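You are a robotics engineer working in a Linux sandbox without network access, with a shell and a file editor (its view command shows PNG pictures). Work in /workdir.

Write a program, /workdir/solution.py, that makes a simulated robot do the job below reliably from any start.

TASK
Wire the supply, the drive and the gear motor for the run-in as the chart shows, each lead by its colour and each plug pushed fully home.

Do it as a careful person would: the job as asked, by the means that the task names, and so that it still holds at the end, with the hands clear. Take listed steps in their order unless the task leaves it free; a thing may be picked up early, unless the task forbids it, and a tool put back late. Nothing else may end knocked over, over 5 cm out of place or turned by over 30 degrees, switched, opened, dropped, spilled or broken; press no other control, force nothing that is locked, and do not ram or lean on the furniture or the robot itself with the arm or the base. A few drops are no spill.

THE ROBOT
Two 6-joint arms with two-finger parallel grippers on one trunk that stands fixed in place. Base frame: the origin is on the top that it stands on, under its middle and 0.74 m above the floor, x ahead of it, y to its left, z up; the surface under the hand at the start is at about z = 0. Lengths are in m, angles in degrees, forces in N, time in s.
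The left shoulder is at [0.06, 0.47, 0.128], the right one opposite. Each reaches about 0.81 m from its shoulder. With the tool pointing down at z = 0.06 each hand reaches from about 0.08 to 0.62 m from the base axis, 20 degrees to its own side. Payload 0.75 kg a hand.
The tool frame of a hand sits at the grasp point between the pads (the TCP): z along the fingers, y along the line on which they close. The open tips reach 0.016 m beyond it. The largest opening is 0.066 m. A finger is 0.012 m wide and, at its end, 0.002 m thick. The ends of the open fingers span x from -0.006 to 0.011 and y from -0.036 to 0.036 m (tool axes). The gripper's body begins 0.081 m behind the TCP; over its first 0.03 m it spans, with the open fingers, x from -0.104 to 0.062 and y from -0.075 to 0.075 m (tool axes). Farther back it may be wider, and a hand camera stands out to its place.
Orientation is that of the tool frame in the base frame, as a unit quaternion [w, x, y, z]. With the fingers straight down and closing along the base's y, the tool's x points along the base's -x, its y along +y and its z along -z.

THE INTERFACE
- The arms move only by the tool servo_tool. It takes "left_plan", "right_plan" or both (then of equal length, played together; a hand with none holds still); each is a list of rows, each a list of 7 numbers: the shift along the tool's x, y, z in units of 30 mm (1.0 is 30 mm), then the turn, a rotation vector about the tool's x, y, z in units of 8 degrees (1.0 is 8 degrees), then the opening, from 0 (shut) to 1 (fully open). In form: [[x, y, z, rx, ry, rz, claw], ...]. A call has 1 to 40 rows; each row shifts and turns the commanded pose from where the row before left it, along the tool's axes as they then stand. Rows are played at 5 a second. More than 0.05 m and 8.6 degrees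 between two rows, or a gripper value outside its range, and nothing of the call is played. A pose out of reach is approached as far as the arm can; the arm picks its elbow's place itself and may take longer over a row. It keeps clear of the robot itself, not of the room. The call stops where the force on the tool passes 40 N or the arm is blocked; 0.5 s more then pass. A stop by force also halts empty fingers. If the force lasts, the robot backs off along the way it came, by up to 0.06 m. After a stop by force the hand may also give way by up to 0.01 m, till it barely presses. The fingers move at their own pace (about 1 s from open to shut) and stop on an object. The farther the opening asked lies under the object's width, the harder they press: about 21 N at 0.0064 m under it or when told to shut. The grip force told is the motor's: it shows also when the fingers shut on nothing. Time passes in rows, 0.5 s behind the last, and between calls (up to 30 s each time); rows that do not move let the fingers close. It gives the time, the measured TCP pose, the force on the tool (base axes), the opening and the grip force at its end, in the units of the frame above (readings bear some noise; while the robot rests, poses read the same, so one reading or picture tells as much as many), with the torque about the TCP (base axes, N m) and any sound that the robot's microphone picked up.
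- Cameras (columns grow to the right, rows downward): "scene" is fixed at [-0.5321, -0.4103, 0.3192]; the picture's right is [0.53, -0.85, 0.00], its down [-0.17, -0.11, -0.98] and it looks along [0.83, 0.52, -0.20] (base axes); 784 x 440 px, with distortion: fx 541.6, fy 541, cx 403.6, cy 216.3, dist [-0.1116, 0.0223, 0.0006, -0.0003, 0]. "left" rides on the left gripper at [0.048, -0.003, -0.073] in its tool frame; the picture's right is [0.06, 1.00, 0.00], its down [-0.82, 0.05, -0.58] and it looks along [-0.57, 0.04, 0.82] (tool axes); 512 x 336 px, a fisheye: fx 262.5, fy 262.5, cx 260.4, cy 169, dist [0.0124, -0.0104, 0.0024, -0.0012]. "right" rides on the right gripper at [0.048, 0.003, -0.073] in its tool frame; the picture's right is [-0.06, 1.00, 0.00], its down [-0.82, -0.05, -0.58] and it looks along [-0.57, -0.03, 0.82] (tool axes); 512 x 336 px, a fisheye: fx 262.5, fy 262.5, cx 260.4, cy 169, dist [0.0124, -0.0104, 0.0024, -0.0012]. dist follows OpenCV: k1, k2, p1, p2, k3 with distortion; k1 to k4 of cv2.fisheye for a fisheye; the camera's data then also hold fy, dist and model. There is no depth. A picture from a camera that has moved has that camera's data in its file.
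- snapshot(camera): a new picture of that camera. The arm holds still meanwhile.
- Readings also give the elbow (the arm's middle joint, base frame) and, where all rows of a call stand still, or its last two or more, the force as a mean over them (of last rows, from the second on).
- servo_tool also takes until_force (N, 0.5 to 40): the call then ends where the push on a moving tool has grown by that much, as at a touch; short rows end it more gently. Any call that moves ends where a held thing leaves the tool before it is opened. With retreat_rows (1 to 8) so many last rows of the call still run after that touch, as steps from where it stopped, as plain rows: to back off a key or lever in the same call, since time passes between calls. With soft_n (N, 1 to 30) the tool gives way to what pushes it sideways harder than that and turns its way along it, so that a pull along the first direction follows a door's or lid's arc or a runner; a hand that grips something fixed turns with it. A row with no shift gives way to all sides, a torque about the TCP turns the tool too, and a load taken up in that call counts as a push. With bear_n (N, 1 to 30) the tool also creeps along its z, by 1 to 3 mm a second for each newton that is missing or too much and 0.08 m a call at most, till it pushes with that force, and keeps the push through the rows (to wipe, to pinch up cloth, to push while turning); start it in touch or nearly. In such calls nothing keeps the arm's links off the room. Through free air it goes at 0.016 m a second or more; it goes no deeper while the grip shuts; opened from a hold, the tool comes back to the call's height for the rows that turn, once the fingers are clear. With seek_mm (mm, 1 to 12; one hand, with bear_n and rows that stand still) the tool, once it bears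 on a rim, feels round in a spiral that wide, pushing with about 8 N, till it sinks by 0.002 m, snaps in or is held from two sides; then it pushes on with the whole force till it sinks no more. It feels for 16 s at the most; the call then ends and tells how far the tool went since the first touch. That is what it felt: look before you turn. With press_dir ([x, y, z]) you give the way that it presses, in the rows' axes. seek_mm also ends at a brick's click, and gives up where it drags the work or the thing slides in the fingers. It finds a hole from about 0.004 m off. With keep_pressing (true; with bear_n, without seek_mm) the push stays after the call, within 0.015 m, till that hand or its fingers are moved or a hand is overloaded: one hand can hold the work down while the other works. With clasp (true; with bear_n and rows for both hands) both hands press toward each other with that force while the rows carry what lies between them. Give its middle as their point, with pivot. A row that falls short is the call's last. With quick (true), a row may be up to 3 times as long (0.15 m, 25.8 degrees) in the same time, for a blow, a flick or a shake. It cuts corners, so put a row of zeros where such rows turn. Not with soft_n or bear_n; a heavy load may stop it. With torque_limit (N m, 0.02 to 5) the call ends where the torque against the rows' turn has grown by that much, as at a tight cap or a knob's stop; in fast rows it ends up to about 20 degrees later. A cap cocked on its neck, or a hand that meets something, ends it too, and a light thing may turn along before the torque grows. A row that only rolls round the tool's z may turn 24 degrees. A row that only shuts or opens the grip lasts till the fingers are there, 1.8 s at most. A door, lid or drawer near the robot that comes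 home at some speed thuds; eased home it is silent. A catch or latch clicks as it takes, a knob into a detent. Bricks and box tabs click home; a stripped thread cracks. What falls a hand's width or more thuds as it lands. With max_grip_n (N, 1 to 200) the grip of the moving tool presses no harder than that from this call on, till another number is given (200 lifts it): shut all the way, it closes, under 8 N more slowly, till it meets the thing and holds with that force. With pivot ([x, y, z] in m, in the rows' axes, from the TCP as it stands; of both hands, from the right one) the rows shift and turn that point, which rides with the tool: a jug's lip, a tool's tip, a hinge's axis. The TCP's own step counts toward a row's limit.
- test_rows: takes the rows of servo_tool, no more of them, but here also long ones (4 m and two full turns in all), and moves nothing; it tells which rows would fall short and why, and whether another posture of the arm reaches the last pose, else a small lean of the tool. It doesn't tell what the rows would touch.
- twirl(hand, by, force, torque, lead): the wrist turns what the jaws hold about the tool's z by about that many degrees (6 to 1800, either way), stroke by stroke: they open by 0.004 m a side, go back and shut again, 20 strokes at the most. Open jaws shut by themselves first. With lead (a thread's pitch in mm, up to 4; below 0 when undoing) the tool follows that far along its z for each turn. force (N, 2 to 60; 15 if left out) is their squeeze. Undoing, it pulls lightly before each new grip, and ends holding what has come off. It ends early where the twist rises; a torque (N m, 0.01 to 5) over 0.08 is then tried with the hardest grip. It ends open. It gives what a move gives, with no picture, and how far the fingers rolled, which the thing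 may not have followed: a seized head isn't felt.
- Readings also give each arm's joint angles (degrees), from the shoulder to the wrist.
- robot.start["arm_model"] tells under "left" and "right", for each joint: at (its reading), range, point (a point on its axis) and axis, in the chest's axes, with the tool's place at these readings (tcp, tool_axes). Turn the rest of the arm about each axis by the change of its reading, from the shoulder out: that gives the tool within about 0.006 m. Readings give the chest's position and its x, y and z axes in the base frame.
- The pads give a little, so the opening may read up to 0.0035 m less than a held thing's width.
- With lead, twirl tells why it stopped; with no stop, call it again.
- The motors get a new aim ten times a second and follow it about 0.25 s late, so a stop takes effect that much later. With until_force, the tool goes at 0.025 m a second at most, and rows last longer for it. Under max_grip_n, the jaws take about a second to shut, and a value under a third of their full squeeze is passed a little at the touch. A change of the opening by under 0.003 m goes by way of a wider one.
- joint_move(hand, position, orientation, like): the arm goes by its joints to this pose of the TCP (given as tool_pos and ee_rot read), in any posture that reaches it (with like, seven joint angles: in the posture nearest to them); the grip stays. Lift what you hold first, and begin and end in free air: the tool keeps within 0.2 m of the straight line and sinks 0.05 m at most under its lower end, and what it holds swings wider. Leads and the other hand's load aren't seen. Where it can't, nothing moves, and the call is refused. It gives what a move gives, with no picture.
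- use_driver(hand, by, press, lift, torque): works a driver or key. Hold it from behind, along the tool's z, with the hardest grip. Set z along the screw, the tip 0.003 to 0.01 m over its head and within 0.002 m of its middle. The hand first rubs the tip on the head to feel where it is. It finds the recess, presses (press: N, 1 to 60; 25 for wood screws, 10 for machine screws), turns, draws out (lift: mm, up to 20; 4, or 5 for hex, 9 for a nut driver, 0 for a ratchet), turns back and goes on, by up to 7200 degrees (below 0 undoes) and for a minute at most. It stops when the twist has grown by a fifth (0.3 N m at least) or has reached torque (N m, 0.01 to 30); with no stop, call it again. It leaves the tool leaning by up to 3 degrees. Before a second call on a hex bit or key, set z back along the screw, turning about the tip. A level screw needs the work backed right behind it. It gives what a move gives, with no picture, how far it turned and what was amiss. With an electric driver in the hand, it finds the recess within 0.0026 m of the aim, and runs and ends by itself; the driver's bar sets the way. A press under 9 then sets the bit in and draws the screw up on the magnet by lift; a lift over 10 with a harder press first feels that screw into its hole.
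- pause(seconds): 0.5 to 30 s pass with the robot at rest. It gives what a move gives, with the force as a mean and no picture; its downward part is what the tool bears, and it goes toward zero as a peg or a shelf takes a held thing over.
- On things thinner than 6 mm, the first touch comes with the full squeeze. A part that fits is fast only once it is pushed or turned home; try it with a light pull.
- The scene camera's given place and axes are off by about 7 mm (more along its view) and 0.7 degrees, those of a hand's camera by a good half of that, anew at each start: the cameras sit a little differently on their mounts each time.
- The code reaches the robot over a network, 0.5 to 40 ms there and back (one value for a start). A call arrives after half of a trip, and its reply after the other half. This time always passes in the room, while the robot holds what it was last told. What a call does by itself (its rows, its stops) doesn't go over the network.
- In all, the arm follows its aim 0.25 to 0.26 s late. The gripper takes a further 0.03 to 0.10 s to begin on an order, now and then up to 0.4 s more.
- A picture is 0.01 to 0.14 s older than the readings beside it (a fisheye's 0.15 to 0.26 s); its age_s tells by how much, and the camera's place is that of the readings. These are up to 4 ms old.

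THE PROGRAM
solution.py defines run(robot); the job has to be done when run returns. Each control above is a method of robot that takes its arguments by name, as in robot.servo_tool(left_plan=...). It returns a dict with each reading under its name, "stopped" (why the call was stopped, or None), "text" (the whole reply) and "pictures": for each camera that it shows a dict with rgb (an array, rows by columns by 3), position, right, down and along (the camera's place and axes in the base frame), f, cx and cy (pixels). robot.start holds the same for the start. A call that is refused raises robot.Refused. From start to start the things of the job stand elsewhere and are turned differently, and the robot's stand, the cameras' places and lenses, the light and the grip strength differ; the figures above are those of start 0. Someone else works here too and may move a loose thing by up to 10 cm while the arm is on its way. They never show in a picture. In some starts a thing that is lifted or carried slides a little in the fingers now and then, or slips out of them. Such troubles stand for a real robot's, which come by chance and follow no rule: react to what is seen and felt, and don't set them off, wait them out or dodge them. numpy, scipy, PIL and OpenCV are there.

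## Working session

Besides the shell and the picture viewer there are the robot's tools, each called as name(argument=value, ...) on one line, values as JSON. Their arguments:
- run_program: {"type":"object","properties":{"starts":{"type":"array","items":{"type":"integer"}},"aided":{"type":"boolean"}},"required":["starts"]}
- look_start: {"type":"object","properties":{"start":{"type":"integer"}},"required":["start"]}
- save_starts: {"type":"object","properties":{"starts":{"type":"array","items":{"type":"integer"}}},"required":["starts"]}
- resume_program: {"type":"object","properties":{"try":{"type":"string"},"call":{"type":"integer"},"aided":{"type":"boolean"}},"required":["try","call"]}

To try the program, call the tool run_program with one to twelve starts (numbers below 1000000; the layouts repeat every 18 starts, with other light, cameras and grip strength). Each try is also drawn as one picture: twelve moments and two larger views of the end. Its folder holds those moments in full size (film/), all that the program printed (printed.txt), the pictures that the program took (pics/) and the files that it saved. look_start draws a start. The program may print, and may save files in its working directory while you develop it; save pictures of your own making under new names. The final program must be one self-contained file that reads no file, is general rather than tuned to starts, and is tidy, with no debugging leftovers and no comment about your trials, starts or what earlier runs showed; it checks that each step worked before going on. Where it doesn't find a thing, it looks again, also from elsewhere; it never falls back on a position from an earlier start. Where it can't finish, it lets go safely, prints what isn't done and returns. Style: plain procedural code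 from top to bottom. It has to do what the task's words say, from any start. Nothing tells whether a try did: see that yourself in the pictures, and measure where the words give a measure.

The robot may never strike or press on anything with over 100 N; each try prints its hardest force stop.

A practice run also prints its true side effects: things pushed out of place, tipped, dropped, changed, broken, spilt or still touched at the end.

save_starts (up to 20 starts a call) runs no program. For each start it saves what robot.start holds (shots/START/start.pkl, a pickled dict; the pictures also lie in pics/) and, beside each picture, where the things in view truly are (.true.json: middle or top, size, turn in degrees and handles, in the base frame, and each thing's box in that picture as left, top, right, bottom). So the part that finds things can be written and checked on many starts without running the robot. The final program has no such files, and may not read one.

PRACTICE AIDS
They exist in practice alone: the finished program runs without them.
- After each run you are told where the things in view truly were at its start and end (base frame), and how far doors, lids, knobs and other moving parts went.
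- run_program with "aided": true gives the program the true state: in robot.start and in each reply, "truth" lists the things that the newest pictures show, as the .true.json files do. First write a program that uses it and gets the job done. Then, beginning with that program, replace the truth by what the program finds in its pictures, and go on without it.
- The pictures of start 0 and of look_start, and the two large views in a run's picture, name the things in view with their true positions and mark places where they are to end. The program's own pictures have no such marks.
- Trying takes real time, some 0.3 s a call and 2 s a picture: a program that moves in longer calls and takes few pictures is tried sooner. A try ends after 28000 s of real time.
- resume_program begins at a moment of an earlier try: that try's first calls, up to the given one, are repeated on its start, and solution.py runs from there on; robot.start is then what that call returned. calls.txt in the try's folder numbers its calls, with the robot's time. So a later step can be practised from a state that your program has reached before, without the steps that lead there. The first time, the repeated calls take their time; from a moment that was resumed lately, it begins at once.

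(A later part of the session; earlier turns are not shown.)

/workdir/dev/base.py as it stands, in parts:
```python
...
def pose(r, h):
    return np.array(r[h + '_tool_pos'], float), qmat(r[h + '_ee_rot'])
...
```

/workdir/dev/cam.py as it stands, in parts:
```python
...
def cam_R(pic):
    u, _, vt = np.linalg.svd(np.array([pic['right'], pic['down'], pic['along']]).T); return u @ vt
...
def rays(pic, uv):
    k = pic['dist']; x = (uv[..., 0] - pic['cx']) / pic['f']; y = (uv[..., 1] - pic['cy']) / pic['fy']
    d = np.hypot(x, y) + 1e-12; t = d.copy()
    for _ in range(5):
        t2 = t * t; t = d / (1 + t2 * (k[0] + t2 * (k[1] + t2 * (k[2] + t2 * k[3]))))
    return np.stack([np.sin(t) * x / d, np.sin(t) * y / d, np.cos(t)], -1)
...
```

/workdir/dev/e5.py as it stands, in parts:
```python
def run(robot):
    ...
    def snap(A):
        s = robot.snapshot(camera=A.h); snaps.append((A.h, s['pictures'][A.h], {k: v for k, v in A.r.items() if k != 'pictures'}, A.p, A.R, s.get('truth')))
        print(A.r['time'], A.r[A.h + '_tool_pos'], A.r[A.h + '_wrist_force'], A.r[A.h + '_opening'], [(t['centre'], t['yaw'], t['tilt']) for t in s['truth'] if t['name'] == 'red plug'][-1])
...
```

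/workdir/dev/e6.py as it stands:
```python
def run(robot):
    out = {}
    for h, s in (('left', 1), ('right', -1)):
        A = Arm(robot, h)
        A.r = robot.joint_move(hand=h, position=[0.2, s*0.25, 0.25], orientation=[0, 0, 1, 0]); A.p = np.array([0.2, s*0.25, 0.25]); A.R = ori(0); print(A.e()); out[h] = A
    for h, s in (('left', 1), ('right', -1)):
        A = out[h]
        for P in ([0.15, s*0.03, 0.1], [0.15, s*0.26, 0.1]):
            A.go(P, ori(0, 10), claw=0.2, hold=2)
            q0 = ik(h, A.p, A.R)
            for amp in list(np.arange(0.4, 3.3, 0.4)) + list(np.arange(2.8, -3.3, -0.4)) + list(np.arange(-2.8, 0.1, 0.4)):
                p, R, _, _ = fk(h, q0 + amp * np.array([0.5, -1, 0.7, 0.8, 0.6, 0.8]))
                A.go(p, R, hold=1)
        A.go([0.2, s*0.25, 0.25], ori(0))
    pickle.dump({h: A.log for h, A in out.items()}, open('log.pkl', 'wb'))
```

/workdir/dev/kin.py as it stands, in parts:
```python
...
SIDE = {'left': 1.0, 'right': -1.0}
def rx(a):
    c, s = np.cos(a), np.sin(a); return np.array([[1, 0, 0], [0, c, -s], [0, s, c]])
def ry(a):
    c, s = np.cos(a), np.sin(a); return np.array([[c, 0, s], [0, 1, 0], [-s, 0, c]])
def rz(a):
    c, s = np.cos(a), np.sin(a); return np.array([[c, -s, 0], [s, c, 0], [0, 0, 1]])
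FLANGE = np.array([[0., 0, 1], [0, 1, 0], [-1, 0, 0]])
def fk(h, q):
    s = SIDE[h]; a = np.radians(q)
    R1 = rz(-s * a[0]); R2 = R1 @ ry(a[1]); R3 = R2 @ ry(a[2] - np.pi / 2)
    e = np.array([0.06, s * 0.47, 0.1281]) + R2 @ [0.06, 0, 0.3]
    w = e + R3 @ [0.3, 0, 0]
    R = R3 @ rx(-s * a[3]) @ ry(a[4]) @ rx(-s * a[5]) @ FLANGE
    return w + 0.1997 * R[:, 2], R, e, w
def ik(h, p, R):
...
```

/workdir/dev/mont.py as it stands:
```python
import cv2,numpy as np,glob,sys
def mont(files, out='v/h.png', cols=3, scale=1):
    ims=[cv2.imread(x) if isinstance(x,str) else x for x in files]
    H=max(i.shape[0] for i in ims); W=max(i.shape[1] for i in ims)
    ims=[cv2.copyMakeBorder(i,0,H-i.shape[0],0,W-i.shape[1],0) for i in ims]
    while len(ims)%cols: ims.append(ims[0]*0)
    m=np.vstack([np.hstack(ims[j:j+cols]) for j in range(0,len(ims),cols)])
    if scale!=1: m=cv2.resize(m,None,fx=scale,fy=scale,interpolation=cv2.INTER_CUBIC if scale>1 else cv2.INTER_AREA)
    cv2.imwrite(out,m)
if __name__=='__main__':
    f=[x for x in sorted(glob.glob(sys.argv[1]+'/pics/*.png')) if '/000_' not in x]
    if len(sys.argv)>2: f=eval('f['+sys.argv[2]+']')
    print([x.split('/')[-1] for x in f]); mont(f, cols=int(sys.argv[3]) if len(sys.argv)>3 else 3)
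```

```bash
cd /workdir; cat > dev/an6.py <<'EOF'
import sys,pickle; sys.path.insert(0,'/workdir/dev')
from base import *; from kin import *
def jac(h,q):
    p,R,_,_=fk(h,q); J=[]
    for e in np.eye(6):
        p2,R2,_,_=fk(h,q+e*1e-4); J.append(np.r_[p2-p,Rot.from_matrix(R2@R.T).as_rotvec()]/np.radians(1e-4))
    return np.array(J).T
for st in (0,3):
  D=pickle.load(open(f'/workdir/runs/008_start{st}/log.pkl','rb'))
  for h,L in D.items():
    lag=[];tau=[];Q=[];dp=[]
    for p,R,r in L:
        q=np.delete(r[h+'_joint angles'],2); Q.append(q); lag.append(ik(h,p,R)-q); tau.append(jac(h,q).T@np.r_[r[h+'_wrist_force'],r[h+'_ft_torque']]); dp.append(pose(r,h)[0]-fk(h,q)[0])
    lag=np.array(lag);tau=np.array(tau);Q=np.array(Q); dq=np.diff(Q,axis=0,prepend=Q[:1])
    print(st,h,'K Nm/deg',np.array([np.polyfit(lag[:,j],tau[:,j],1)[0] for j in range(6)]).round(2),'fkerr',np.mean(dp,0)*1000)
    for seg in (slice(1,33),slice(34,66)):
        l=lag[seg];d=dq[seg]
        print('   up',np.array([np.median(l[d[:,j]>0.15,j]) for j in range(6)]).round(2),'dn',np.array([np.median(l[d[:,j]<-0.15,j]) for j in range(6)]).round(2),'sd',np.array([np.std(l[d[:,j]>0.15,j]) for j in range(6)]).round(2))
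    if st==3 and h=='right':
        print(lag[1:33].T.round(1))
EOF
python3 dev/an6.py
```

```text
0 left K Nm/deg [ 0.08  0.2  -4.55 -0.66 -3.3  -0.08] fkerr [-0.03    0.3963 -0.0827]
   up [ 0.13 -0.25  0.25  0.06 -0.06  0.29] dn [-0.07 -2.45 -0.61 -0.22 -0.26 -0.05] sd [0.05 0.11 0.11 0.15 0.14 0.12]
   up [ 0.04  0.15  0.29 -0.01 -0.11  0.22] dn [ 0.14 -1.25 -0.63 -0.39 -0.23  0.29] sd [0.14 0.12 0.09 0.19 0.18 0.23]
0 right K Nm/deg [ 0.17  0.45 -4.74 -0.71 -4.02 -0.03] fkerr [-0.0051 -0.4147 -0.1191]
   up [ 0.13 -0.35  0.16 -0.1   0.17  0.19] dn [-0.12 -2.3  -0.51 -0.21 -0.16 -0.  ] sd [0.09 0.1  0.12 0.18 0.15 0.24]
   up [0.04 0.05 0.26 0.02 0.13 0.06] dn [ 0.04 -1.25 -0.68 -0.23 -0.22  0.22] sd [0.13 0.12 0.09 0.14 0.14 0.21]
3 left K Nm/deg [ 0.14  0.11 -3.48 -0.85 -3.09 -0.07] fkerr [ 0.0168  0.3928 -0.0715]
   up [ 0.13 -0.4  -0.09 -0.    0.36  0.16] dn [-0.07 -2.35 -0.37 -0.21 -0.45 -0.07] sd [0.09 0.08 0.29 0.09 0.18 0.17]
   up [ 0.14  0.05  0.04 -0.03  0.24  0.22] dn [ 0.24 -1.05 -0.65 -0.11 -0.13  0.28] sd [0.07 0.17 0.11 0.13 0.16 0.15]
3 right K Nm/deg [ 0.11  0.15 -3.79 -0.59 -3.15 -0.04] fkerr [-0.0379 -0.4011 -0.1216]
   up [ 0.13 -0.25 -0.04 -0.   -0.04  0.26] dn [-0.07 -2.45 -0.39 -0.42 -0.28  0.03] sd [0.11 0.11 0.21 0.12 0.13 0.19]
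   up [-0.16  0.1   0.23 -0.09 -0.05 -0.1 ] dn [-0.06 -1.35 -0.51 -0.28 -0.13 -0.08] sd [0.15 0.15 0.1  0.11 0.14 0.16]
[[ 0.2  0.1 -0.1  0.   0.1  0.1  0.1  0.  -0.2 -0.1 -0.1 -0.2 -0.2 -0.1 -0.1 -0.1 -0.1 -0.1  0.  -0.1 -0.1  0.2  0.1  0.   0.2  0.2  0.3  0.3  0.1  0.2  0.   0.2]
 [-0.2 -0.6 -1.1 -1.4 -1.8 -2.2 -2.6 -2.5 -2.1 -1.7 -1.2 -0.8 -0.4 -0.3 -0.2 -0.  -0.2 -0.1 -0.2 -0.2 -0.4 -0.3 -0.3 -0.4 -0.8 -1.2 -1.6 -2.  -2.4 -2.8 -2.4 -2.4]
 [-0.6 -0.3 -0.1 -0.1 -0.   0.   0.3  0.3  0.  -0.3 -0.5 -0.2 -0.2 -0.1 -0.3 -0.5 -0.6 -0.7 -0.4 -0.6 -0.3 -0.4 -0.6 -0.4 -0.1 -0.1  0.2  0.4  0.4  0.6 -0.  -0.2]
 [ 0.  -0.2  0.2  0.1 -0.  -0.1  0.1  0.2 -0.2 -0.5 -0.4 -0.3 -0.2 -0.6 -0.5 -0.4 -0.4 -0.4 -0.5 -0.5 -0.4 -0.3 -0.4 -0.5 -0.1  0.2 -0.  -0.2  0.1 -0.   0.3  0.2]
 [-0.   0.1  0.3  0.2  0.4  0.1  0.2 -0.  -0.3 -0.  -0.2 -0.4 -0.4 -0.7 -0.7  0.  -0.2 -0.2 -0.4 -0.3 -0.4  0.1 -0.1 -0.3 -0.   0.2 -0.1 -0.2  0.  -0.   0.2  0.4]
 [ 0.3  0.1  0.2  0.3  0.3  0.3  0.3  0.  -0.3  0.   0.1 -0.1 -0.1 -0.1 -0.1 -0.1 -0.   0.   0.1  0.2  0.3  0.4  0.   0.   0.3  0.6  0.7  0.7  0.1  0.2  0.2  0.1]]
```

```bash
cd /workdir; cat > dev/an7.py <<'EOF'
import sys,pickle; sys.path.insert(0,'/workdir/dev')
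from base import *; from kin import *
from scipy.optimize import least_squares
R_=[]
for st in (0,3):
  for h,L in pickle.load(open(f'/workdir/runs/008_start{st}/log.pkl','rb')).items(): R_+=[(h,r) for p,R,r in L]
for st in (0,1,2):
  R_+=[(h,r) for h,pic,r,p,R,tr in pickle.load(open(f'/workdir/runs/005_start{st}/log.pkl','rb'))]
def f(x):
    out=[]
    for h,r in R_:
        s=SIDE[h]; a=np.radians(np.delete(r[h+'_joint angles'],2))
        R1 = rz(-s * a[0]); R2 = R1 @ ry(a[1]); R3 = R2 @ ry(a[2] - np.pi / 2)
        w=np.array([0.06,s*0.47,x[0]])+R2@[x[1],0,0.3]+R3@[0.3,0,0]
        R = R3 @ rx(-s * a[3]) @ ry(a[4]) @ rx(-s * a[5]) @ FLANGE
        out.append(w+x[2]*R[:,2]-r[h+'_tool_pos'])
    return np.ravel(out)*1000
s=least_squares(f,[0.128,0.06,0.2]); print(s.x*1000,s.fun.reshape(-1,3).std(0),s.fun.reshape(-1,3).mean(0))
d=np.array([ik(h,*pose(r,h))-np.delete(r[h+'_joint angles'],2) for h,r in R_]); print(d.mean(0),d.std(0))
D=pickle.load(open(f'/workdir/runs/008_start3/log.pkl','rb'))
print(np.std([r['right_tool_pos'] for p,R,r in D['left'][3:]],0)*1000,np.std([r['right_joint angles'] for p,R,r in D['left'][3:]],0),np.std([r['right_ee_rot'] for p,R,r in D['left'][3:]],0),np.std([r['right_wrist_force'] for p,R,r in D['left'][3:]],0))
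L=D['right']; Q=np.array([ik('right',*pose(r,'right')) for p,R,r in L]); C=np.array([ik('right',p,R) for p,R,r in L])
print((C-Q)[1:33].T.round(1))
print(np.array([r['right_wrist_force'] for p,R,r in L])[1:33].T.round())
EOF
python3 dev/an7.py
```

```text
[128.3233  59.5637 200.0354] [0.2368 0.2145 0.2494] [-0.0085  0.0149 -0.    ]
[ 0.0155 -0.0693  0.1122 -0.0509 -0.0403  0.0856] [0.0434 0.0497 0.0618 0.056  0.0664 0.075 ]
[0.3568 0.4674 0.7982] [0.0291 0.2067 0.     0.0612 0.     0.0268 0.    ] [0.0007 0.     0.     0.0014] [0.8409 0.92   0.5855]
[[ 0.2  0.1 -0.   0.   0.1  0.1  0.1  0.  -0.2 -0.  -0.1 -0.1 -0.2 -0.1 -0.1 -0.1 -0.1 -0.1 -0.  -0.  -0.1  0.2  0.2 -0.   0.2  0.2  0.3  0.3  0.1  0.2  0.1  0.2]
 [-0.2 -0.6 -1.  -1.4 -1.8 -2.2 -2.6 -2.5 -2.1 -1.6 -1.2 -0.8 -0.4 -0.2 -0.2  0.1 -0.2 -0.1 -0.2 -0.1 -0.4 -0.3 -0.2 -0.4 -0.8 -1.1 -1.6 -2.  -2.4 -2.7 -2.3 -2.4]
 [-0.7 -0.4 -0.2 -0.2 -0.2 -0.1  0.2  0.1 -0.1 -0.4 -0.7 -0.4 -0.4 -0.4 -0.4 -0.7 -0.6 -0.8 -0.6 -0.6 -0.4 -0.5 -0.8 -0.4 -0.1 -0.3  0.1  0.3  0.4  0.4 -0.2 -0.3]
 [ 0.1 -0.1  0.2  0.1  0.1 -0.1  0.2  0.2 -0.1 -0.5 -0.3 -0.2 -0.2 -0.5 -0.6 -0.3 -0.4 -0.4 -0.4 -0.4 -0.4 -0.2 -0.5 -0.5 -0.1  0.2 -0.  -0.2  0.1 -0.1  0.2  0.2]
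 [-0.1  0.2  0.4  0.2  0.4  0.2  0.2  0.  -0.2  0.  -0.2 -0.4 -0.4 -0.5 -0.7  0.1 -0.3 -0.3 -0.3 -0.3 -0.4  0.1  0.  -0.3 -0.1  0.4 -0.1 -0.1  0.   0.   0.3  0.4]
 [ 0.2  0.1  0.2  0.2  0.2  0.2  0.2  0.1 -0.3 -0.   0.1 -0.3 -0.1 -0.2 -0.1 -0.2  0.   0.   0.1  0.2  0.1  0.3  0.  -0.1  0.3  0.4  0.7  0.5  0.2  0.2  0.2  0.1]]
[[-1.  0.  0.  2.  0.  1.  1.  1.  0. -1. -0. -1. -1. -1. -1. -1. -2. -2. -1. -1. -1. -1. -1. -1. -0.  0.  2.  0.  1.  2.  1.  1.]
 [-3.  0.  4.  6.  6.  4.  8.  8.  6.  4. -2. -6. -8. -7. -7. -4. -7. -7. -6. -7. -7. -3. -7. -8. -0.  4.  5.  4.  7.  8.  9.  9.]
 [ 1. -0.  0.  0. -1. -2. -2. -1. -0.  0. -2. -1. -1. -0. -1.  1. -0. -0.  1.  0.  2.  0. -1. -1.  0.  1. -0. -2. -1. -1. -1. -1.]]
```

```bash
cd /workdir; python3 - <<'EOF'
import sys,pickle; sys.path.insert(0,'dev')
from mont import *; from base import *; from cam import *
for st in (0,1,2,3,11):
    s=pickle.load(open(f'shots/{st}/start.pkl','rb'))
    for h in ('left','right'):
        p,R=pose(s,h); pic=s['pictures'][h]; print(st,h,R.T@(pic['position']-p),np.degrees(Rot.from_matrix(R.T@cam_R(pic)).as_euler('ZYX')).round(2),pic['f'],pic['fy'],pic['cx'],pic['cy'],pic['dist'])
def g(f):
    im=cv2.imread(f); im=(255*(im/255.)**0.5).astype(np.uint8)[96:]
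    im=cv2.resize(im,None,fx=2,fy=2,interpolation=cv2.INTER_CUBIC)
    for x in range(0,512,50): cv2.line(im,(2*x,0),(2*x,480),(0,255,255),1); cv2.putText(im,str(x),(2*x+2,12),0,0.4,(0,0,0))
    for y in range(100,336,50): cv2.line(im,(0,2*(y-96)),(1024,2*(y-96)),(0,255,255),1); cv2.putText(im,str(y),(2,2*(y-96)+22),0,0.4,(0,0,255))
    return im
mont([g('runs/003_start0/pics/029_left.png'),g('runs/006_start0/pics/030_left.png')],cols=1)
EOF
```

```text
0 left [ 0.0485 -0.0033 -0.0738] [ 86.56  -0.   -35.07] 262.5 262.5 260.4 169.0 [ 0.0124 -0.0104  0.0024 -0.0012]
0 right [ 0.0479  0.0032 -0.0729] [ 93.51  -0.1  -35.13] 262.5 262.5 260.4 169.0 [ 0.0124 -0.0104  0.0024 -0.0012]
1 left [ 0.0483 -0.0025 -0.0735] [ 86.51   0.01 -35.26] 262.5 262.5 260.4 169.0 [ 0.0124 -0.0104  0.0024 -0.0012]
1 right [ 0.0475  0.0029 -0.0729] [ 93.4   -0.02 -35.16] 262.5 262.5 260.4 169.0 [ 0.0124 -0.0104  0.0024 -0.0012]
2 left [ 0.0481 -0.0033 -0.0734] [ 86.56   0.06 -35.16] 262.5 262.5 260.4 169.0 [ 0.0124 -0.0104  0.0024 -0.0012]
2 right [ 0.0479  0.003  -0.0732] [ 93.46   0.01 -35.13] 262.5 262.5 260.4 169.0 [ 0.0124 -0.0104  0.0024 -0.0012]
3 left [ 0.0473 -0.0033 -0.0734] [ 86.48  -0.07 -35.24] 262.5 262.5 260.4 169.0 [ 0.0124 -0.0104  0.0024 -0.0012]
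3 right [ 0.0477  0.0028 -0.0732] [ 93.36   0.05 -35.16] 262.5 262.5 260.4 169.0 [ 0.0124 -0.0104  0.0024 -0.0012]
11 left [ 0.0484 -0.0025 -0.0737] [ 86.57  -0.03 -35.02] 262.5 262.5 260.4 169.0 [ 0.0124 -0.0104  0.0024 -0.0012]
11 right [ 0.0472  0.0029 -0.0732] [ 93.38  -0.02 -34.93] 262.5 262.5 260.4 169.0 [ 0.0124 -0.0104  0.0024 -0.0012]
```

View /workdir/v/h.png

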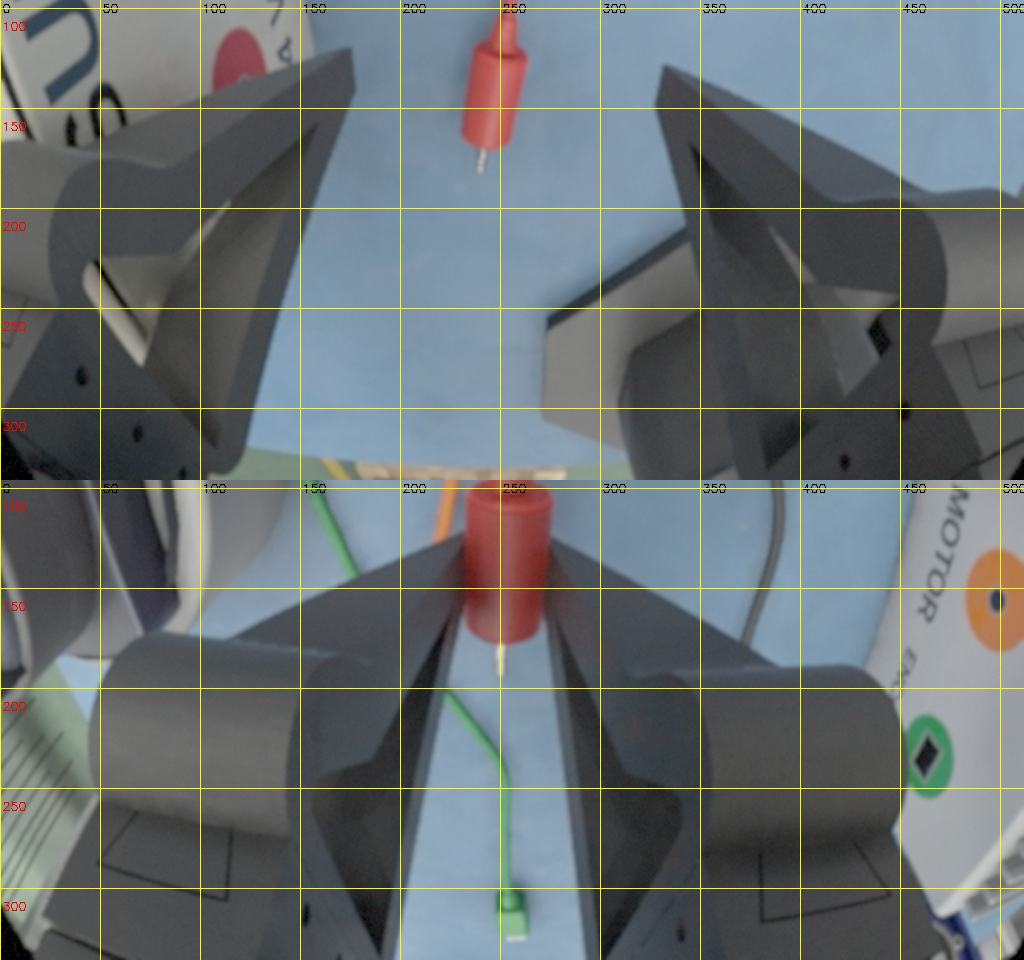

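```bash
cd /workdir; python3 - <<'EOF'
import sys,pickle; sys.path.insert(0,'dev')
from base import *; from cam import *
for st in (0,1,2):
  S=pickle.load(open(f'runs/005_start{st}/log.pkl','rb'))
  for hh in('left','right'):
    M=[];A=[]
    for h,pic,r,p,R,tr in S:
        if h==hh: pm,Rm=pose(r,h); M.append(Rm.T@(pic['position']-pm)); A.append(np.degrees(Rot.from_matrix(Rm.T@cam_R(pic)).as_euler('ZYX')))
    print(st,hh,np.median(M,0)*1000,np.std(M,0)*1000,np.median(A,0).round(2))
pic=S[0][1]
Rc=Rot.from_euler('ZYX',[86.55,0,-35.15],degrees=True).as_matrix()
for c in (np.array([48.2,-3,-73.5])+[3.8,2.8,-2.9],):
  for uv,y in (((176,120),-33),((178,141),-33),((122,320),-33),((333,128),33),((327,149),33),((385,336),33),((197,336),-7),((293,336),7),((75,180),-33),((170,185),-7),((345,195),7),((440,197),33),((25,215),-33),((143,220),-7)):
    d=Rc@rays(pic,np.array(uv,float)); print(uv,(c+d*(y-c[1])/d[1]).round(1))
  # two-opening intersections (left finger shifts by 26 mm)
  for a,b in (((55,168),(150,160)),):
    pass
  for uv in ((117,175),(75,172),(45,210),(47,250),(20,315),(390,190),(425,188),(453,230),(447,270)):
    d=Rc@rays(pic,np.array(uv,float)); print(uv,[(c+d*(x-c[0])/d[0]).round(0).tolist() for x in (10,15,20,25)])
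EOF
```

```text
0 left [ 48.2057  -3.0077 -73.8947] [0.2754 0.4172 0.1038] [ 86.59  -0.05 -35.02]
0 right [ 47.7534   3.0066 -72.8317] [0.1736 0.1982 0.1498] [ 93.42  -0.07 -35.04]
1 left [ 48.0664  -2.4944 -73.583 ] [0.3412 0.2281 0.1608] [ 86.54  -0.02 -35.18]
1 right [ 47.7383   2.9065 -72.8994] [0.1342 0.1867 0.177 ] [ 93.39  -0.   -35.17]
2 left [ 47.9157  -3.3264 -73.6463] [0.3446 0.2927 0.1669] [ 86.59   0.01 -35.17]
2 right [ 47.8477   2.9622 -72.8957] [0.1792 0.1692 0.1502] [ 93.48   0.02 -35.16]
(176, 120) [  6.1 -33.   21.7]
(178, 141) [ -3.9 -33.   21.4]
(122, 320) [-14.7 -33.  -54.3]
(333, 128) [ 6.7 33.  20.5]
(327, 149) [-4.7 33.  22.4]
(385, 336) [ -6.8  33.  -59.2]
(197, 336) [ 13.6  -7.  -64.2]
(293, 336) [ 12.9   7.  -63.3]
(75, 180) [ 25.  -33.  -44.5]
(170, 185) [ 38.2  -7.  -59.8]
(345, 195) [ 39.7   7.  -61.8]
(440, 197) [ 27.6  33.  -47.5]
(25, 215) [ 29.  -33.  -58.1]
(143, 220) [ 40.   -7.  -65.6]
(117, 175) [[10.0, -38.0, -23.0], [15.0, -34.0, -29.0], [20.0, -29.0, -36.0], [25.0, -25.0, -42.0]]
(75, 172) [[10.0, -54.0, -23.0], [15.0, -47.0, -29.0], [20.0, -41.0, -36.0], [25.0, -35.0, -42.0]]
(45, 210) [[10.0, -54.0, -40.0], [15.0, -47.0, -44.0], [20.0, -41.0, -49.0], [25.0, -35.0, -53.0]]
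(47, 250) [[10.0, -45.0, -52.0], [15.0, -39.0, -55.0], [20.0, -34.0, -58.0], [25.0, -29.0, -61.0]]
(20, 315) [[10.0, -43.0, -68.0], [15.0, -38.0, -69.0], [20.0, -33.0, -70.0], [25.0, -28.0, -71.0]]
(390, 190) [[10.0, 39.0, -24.0], [15.0, 35.0, -30.0], [20.0, 30.0, -36.0], [25.0, 25.0, -43.0]]
(425, 188) [[10.0, 53.0, -22.0], [15.0, 47.0, -29.0], [20.0, 40.0, -35.0], [25.0, 34.0, -42.0]]
(453, 230) [[10.0, 53.0, -40.0], [15.0, 47.0, -45.0], [20.0, 41.0, -49.0], [25.0, 34.0, -53.0]]
(447, 270) [[10.0, 44.0, -52.0], [15.0, 39.0, -55.0], [20.0, 33.0, -58.0], [25.0, 28.0, -61.0]]
```

```bash
cd /workdir; mkdir -p src; cat > src/a_base.py <<'EOF'
"""Wire the supply, the drive and the gear motor with the four coloured leads.

Lengths are in metres and angles in degrees.  The bench frame has its origin on the bench under the middle of the
drive's face, x into the faces, y to the left along them and z up.  A pose is a pair (position, rotation matrix).
"""
import itertools

import cv2
import numpy as np
from scipy import ndimage
from scipy.spatial.transform import Rotation

HANDS = ("left", "right")
SIDE = {"left": 1.0, "right": -1.0}
COLOURS = ("red", "black", "orange", "green")

# The three faces stand in one plane; each socket is a coloured disc at this place along it.
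SOCKETS = {
    "24 V": ("red", 0.299), "12 V": ("red", 0.249), "0 V": ("black", 0.199),
    "+": ("red", 0.081), "-": ("black", 0.029), "MOTOR": ("orange", -0.027), "ENCODER": ("green", -0.083),
    "motor POWER": ("orange", -0.2115), "motor ENCODER": ("green", -0.2695),
}
SOCKET_HEIGHT = 0.05
DISC_RADIUS = 0.0135

# The arm: shoulder, elbow offset, link lengths and joint ranges.
SHOULDER = np.array([0.06, 0.47, 0.1283])
ELBOW = np.array([0.05956, 0.0, 0.3])
FOREARM = 0.3
HAND_LENGTH = 0.2
JOINT_LOW = np.array([-172.0, -100.0, 8.0, -120.0, 12.0, -172.5])
JOINT_HIGH = np.array([172.0, 67.0, 174.0, 120.0, 122.0, 172.5])
FULL_OPENING = 0.066
TIP_REACH = 0.016


# ---------------------------------------------------------------- geometry

def unit(v):
    v = np.asarray(v, float)
    return v / (np.linalg.norm(v, axis=-1, keepdims=True) + 1e-12)


def wrap(angle):
    return (angle + 180.0) % 360.0 - 180.0


def ramp(value, zero, one):
    return np.clip((value - zero) / (one - zero), 0.0, 1.0)


def rot_x(angle):
    c, s = np.cos(np.radians(angle)), np.sin(np.radians(angle))
    return np.array([[1, 0, 0], [0, c, -s], [0, s, c]])


def rot_y(angle):
    c, s = np.cos(np.radians(angle)), np.sin(np.radians(angle))
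    return np.array([[c, 0, s], [0, 1, 0], [-s, 0, c]])


def rot_z(angle):
    c, s = np.cos(np.radians(angle)), np.sin(np.radians(angle))
    return np.array([[c, -s, 0], [s, c, 0], [0, 0, 1]])


def turn(vector):
    return cv2.Rodrigues(np.radians(np.asarray(vector, float)))[0]


def turn_of(matrix):
    return Rotation.from_matrix(matrix).as_rotvec(degrees=True)


def compose(outer, inner):
    return outer[0] + outer[1] @ inner[0], outer[1] @ inner[1]


def invert(pose):
    return -pose[1].T @ pose[0], pose[1].T


def apply(pose, points):
    return np.asarray(points, float) @ pose[1].T + pose[0]


def tool_axes(heading, pitch=0.0, roll=0.0):
    """Fingers down with the camera looking toward the heading; pitch leans the fingertips that way."""
    return rot_z(heading) @ rot_y(-pitch) @ rot_x(roll) @ rot_y(180)


def tool_angles(axes):
    heading, pitch, roll = Rotation.from_matrix(axes @ rot_y(180)).as_euler("ZYX", degrees=True)
    return np.array([heading, -pitch, roll])


def least_squares(residual, start, centre, spread, rounds=4):
    """Robust Gauss-Newton fit of residuals (in standard deviations) with a normal prior on the parameters."""
    x = np.array(start, float)
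    for done in range(rounds):
        error = residual(x)
        slope = np.array([(residual(x + step) - error) / 1e-3 for step in np.diag(spread) * 1e-3]).T
        scale = max(2.0, 2.0 * np.median(abs(error))) if len(error) else 1.0
        weighted = slope / (1.0 + (error / scale) ** 2)[:, None] if done else slope
        x -= spread * np.linalg.solve(weighted.T @ slope + np.eye(len(x)), weighted.T @ error + (x - centre) / spread)
    return x


# ---------------------------------------------------------------- kinematics

def shoulder(hand):
    return SHOULDER * [1, SIDE[hand], 1]


def arm_chain(hand, q):
    """Elbow, wrist and tool pose at these joint angles."""
    upper = rot_z(-SIDE[hand] * q[0]) @ rot_y(q[1])
    fore = upper @ rot_y(q[2] - 90)
    axes = fore @ rot_x(-SIDE[hand] * q[3]) @ rot_y(q[4]) @ rot_x(-SIDE[hand] * q[5]) @ rot_y(90)
    elbow = shoulder(hand) + upper @ ELBOW
    wrist = elbow + FOREARM * fore[:, 0]
    return elbow, wrist, (wrist + HAND_LENGTH * axes[:, 2], axes)


def forward(hand, q):
    return arm_chain(hand, q)[2]


def inverse(hand, pose):
    """Joint angles (elbow up) for a tool pose, or None beyond the arm's length."""
    to_wrist = pose[0] - HAND_LENGTH * pose[1][:, 2] - shoulder(hand)
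    out, span, upper = np.hypot(*to_wrist[:2]), np.linalg.norm(to_wrist), np.linalg.norm(ELBOW)
    if not 0.05 < span < upper + FOREARM - 1e-4:
        return None
    swing = np.degrees(np.arctan2(to_wrist[1], to_wrist[0]))
    rise = np.arctan2(to_wrist[2], out) + np.arccos((upper ** 2 + span ** 2 - FOREARM ** 2) / (2 * upper * span))
    lean = 90 - np.degrees(rise + np.arctan2(ELBOW[0], ELBOW[2]))
    droop = np.degrees(np.arctan2(upper * np.sin(rise) - to_wrist[2], out - upper * np.cos(rise)))
    m = (rot_z(swing) @ rot_y(droop)).T @ pose[1] @ rot_y(-90)
    twist, bend, roll = np.degrees([np.arctan2(m[1, 0], -m[2, 0]), np.arccos(np.clip(m[0, 0], -1, 1)),
                                    np.arctan2(m[0, 1], m[0, 2])])
    return np.array([-SIDE[hand] * swing, lean, droop - lean + 90, -SIDE[hand] * twist, bend, -SIDE[hand] * roll])


def jacobian(hand, q):
    """Shift (m) and turn (degrees) of the tool for a degree of each joint."""
    p, axes = forward(hand, q)
    moved = [forward(hand, q + step) for step in np.eye(6) * 1e-3]
    return np.array([np.r_[a - p, turn_of(b @ axes.T)] for a, b in moved]).T / 1e-3


# ---------------------------------------------------------------- pictures

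def given_camera(picture):
    u, _, vt = np.linalg.svd(np.array([picture["right"], picture["down"], picture["along"]]).T)
    return np.array(picture["position"], float), u @ vt


def lens(picture, slope):
    """Distance from the picture's middle, in focal lengths, of a ray this many radians off the axis."""
    k = picture["dist"]
    if picture["model"] == "fisheye":
        return slope * np.polyval([k[3], k[2], k[1], k[0], 1.0], slope ** 2)
    r = np.tan(np.minimum(slope, 1.0))
    return r * np.polyval([k[4], k[1], k[0], 1.0], r ** 2)


def project(picture, points):
    """Pixels of points given in the camera's frame."""
    across = np.hypot(points[..., 0], points[..., 1]) + 1e-12
    scale = lens(picture, np.arctan2(across, points[..., 2])) / across
    return points[..., :2] * scale[..., None] * [picture["f"], picture["fy"]] + [picture["cx"], picture["cy"]]


def rays(picture, pixels):
    flat = (np.asarray(pixels, float) - [picture["cx"], picture["cy"]]) / [picture["f"], picture["fy"]]
    slopes = np.linspace(0, 1.5 if picture["model"] == "fisheye" else 1.0, 600)
    slope = np.interp(np.linalg.norm(flat, axis=-1), lens(picture, slopes), slopes)[..., None]
    return np.concatenate([unit(flat) * np.sin(slope), np.cos(slope)], axis=-1)


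def on_level(picture, camera, pixels, height):
    ray = rays(picture, pixels) @ camera[1].T
    return camera[0] + ray * ((height - camera[0][2]) / np.minimum(ray[..., 2:], -1e-3))


def sample(image, pixels):
    if image.ndim == 3:
        return np.stack([sample(image[..., k], pixels) for k in range(image.shape[2])], axis=-1)
    return ndimage.map_coordinates(image, [pixels[..., 1], pixels[..., 0]], output=float, order=1, mode="nearest")


def inside(picture, pixels, margin):
    rows, columns = picture["rgb"].shape[:2]
    return np.all((pixels >= margin) & (pixels <= [columns - 1 - margin, rows - 1 - margin]), axis=-1)


def likeness(rgb, colour):
    """How much (0 to 1) each colour value looks like the named colour."""
    r, g, b = np.moveaxis(np.asarray(rgb, np.float32), -1, 0)
    hue = (g - b) / (np.maximum(r - np.minimum(g, b), 0) + 5)
    if colour == "red":
        return ramp((r - np.maximum(g, b)) / (r + 10), 0.2, 0.42) * ramp(hue, 0.24, 0.14)
    if colour == "orange":
        return ramp((r - b) / (r + 10), 0.3, 0.5) * ramp(hue, 0.15, 0.25) * ramp(hue, 0.62, 0.52)
    if colour == "green":
        return ramp((g - r) / (g + 10), 0.22, 0.38) * ramp((g - b) / (g + 10), 0.04, 0.18)
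    if colour == "blue":
        return ramp((b - r) / (b + 10), 0.17, 0.3) * ramp((b - g) / (b + 10), 0.0, 0.1)
    return ramp(np.maximum(np.maximum(r, g), b), 70, 40)
EOF
cat > src/b_bench.py <<'EOF'


# ---------------------------------------------------------------- finding the sockets

def socket_place(name):
    return np.array([0.0, SOCKETS[name][1], SOCKET_HEIGHT])


def bench_pose(place):
    return np.array([place[0], place[1], 0.0]), rot_z(place[2])


def blobs(picture, colour):
    """Middles of the small compact patches of a colour."""
    mask = ndimage.binary_fill_holes(likeness(picture["rgb"], colour) > 0.4).astype(np.uint8)
    _, _, stats, middles = cv2.connectedComponentsWithStats(mask)
    size, longest = stats[:, cv2.CC_STAT_AREA], stats[:, 2:4].max(axis=1)
    return middles[(size >= 6) & (longest < 60) & (size > 0.15 * longest ** 2)]


def find_bench(picture):
    """Rough (x, y, turn) of the row of sockets from one picture, or None."""
    camera = given_camera(picture)
    names = [name for name in SOCKETS if SOCKETS[name][0] != "black"]
    places = np.array([socket_place(name) for name in names])
    pixels = {colour: blobs(picture, colour) for colour in ("red", "orange", "green")}
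    seen = []
    for k, name in enumerate(names):
        for pixel in pixels[SOCKETS[name][0]]:
            spot = on_level(picture, camera, pixel, SOCKET_HEIGHT)
            if np.hypot(*spot[:2]) < 0.9:
                seen.append((k, pixel, spot))
    best = (3.0, None)
    for (i, _, a), (j, _, b) in itertools.combinations(seen, 2):
        apart = places[i, 1] - places[j, 1]
        if apart < 0.1 or abs(np.linalg.norm(a - b) / apart - 1) > 0.15:
            continue
        along = (a - b) / apart
        expected = project(picture, apply(invert(camera), a + np.outer(places[:, 1] - places[i, 1], along)))
        matches = {}
        for k, pixel, _ in seen:
            miss = np.linalg.norm(pixel - expected[k]) / picture["f"] * np.linalg.norm(a - camera[0])
            if miss < matches.get(k, (0.009,))[0]:
                matches[k] = (miss, pixel)
        score = sum(1 - 0.5 * miss / 0.009 for miss, _ in matches.values())
        place = np.r_[(a - places[i, 1] * along)[:2], np.degrees(np.arctan2(-along[0], along[1]))]
        if score > best[0] and apply(invert(bench_pose(place)), camera[0])[0] < -0.03:
            best = (score, place, matches)
    if best[1] is None:
        return None
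    _, place, matches = best

    def residual(x):
        view = camera[0] + x[3:6], turn(x[6:]) @ camera[1]
        expected = project(picture, apply(compose(invert(view), bench_pose(x)), places[list(matches)]))
        return (expected - [pixel for _, pixel in matches.values()]).ravel()

    start = np.r_[place, np.zeros(6)]
    return least_squares(residual, start, start, np.r_[0.1, 0.1, 10, [0.005] * 3, [0.7] * 3])[:3]
EOF
cat > dev/t_bench.py <<'EOF'
import sys,pickle; sys.path.insert(0,'/workdir/dev')
from mont import mont
exec(open('/workdir/src/a_base.py').read()+open('/workdir/src/b_bench.py').read())
np.set_printoptions(precision=3,suppress=True,linewidth=200)
BOXES=[((0,0.12),(0.164,0.334),0.11),((0,0.07),(-0.115,0.115),0.1),((0,0.05),(-0.305,-0.175),0.1),((0.08,0.18),(-0.36,-0.24),0.24)]
ims=[]
for st in range(18):
    pic=pickle.load(open(f'/workdir/shots/{st}/start.pkl','rb'))['pictures']['scene']
    b=find_bench(pic); print(st,b)
EOF
python3 dev/t_bench.py
```

```text
0 [ 0.224 -0.016 -0.283]
1 [ 0.256 -0.05   0.309]
2 [ 0.245 -0.056  0.203]
3 [ 0.213 -0.057  0.065]
4 [ 0.232 -0.029  0.418]
5 [ 0.231 -0.058  0.338]
6 [ 0.246  0.006 -0.151]
7 [ 0.242 -0.048  0.539]
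8 [ 0.23  -0.072  0.263]
9 [ 0.232 -0.058 -0.304]
10 [ 0.24  -0.057 -0.557]
11 [   0.417    0.008 -179.983]
12 [ 0.251 -0.061  0.85 ]
13 [ 0.226 -0.041  0.655]
14 [ 0.24  -0.005  0.369]
15 [ 0.241 -0.063 -0.646]
16 [ 0.234 -0.063  0.392]
17 [ 0.252 -0.014  0.973]
```

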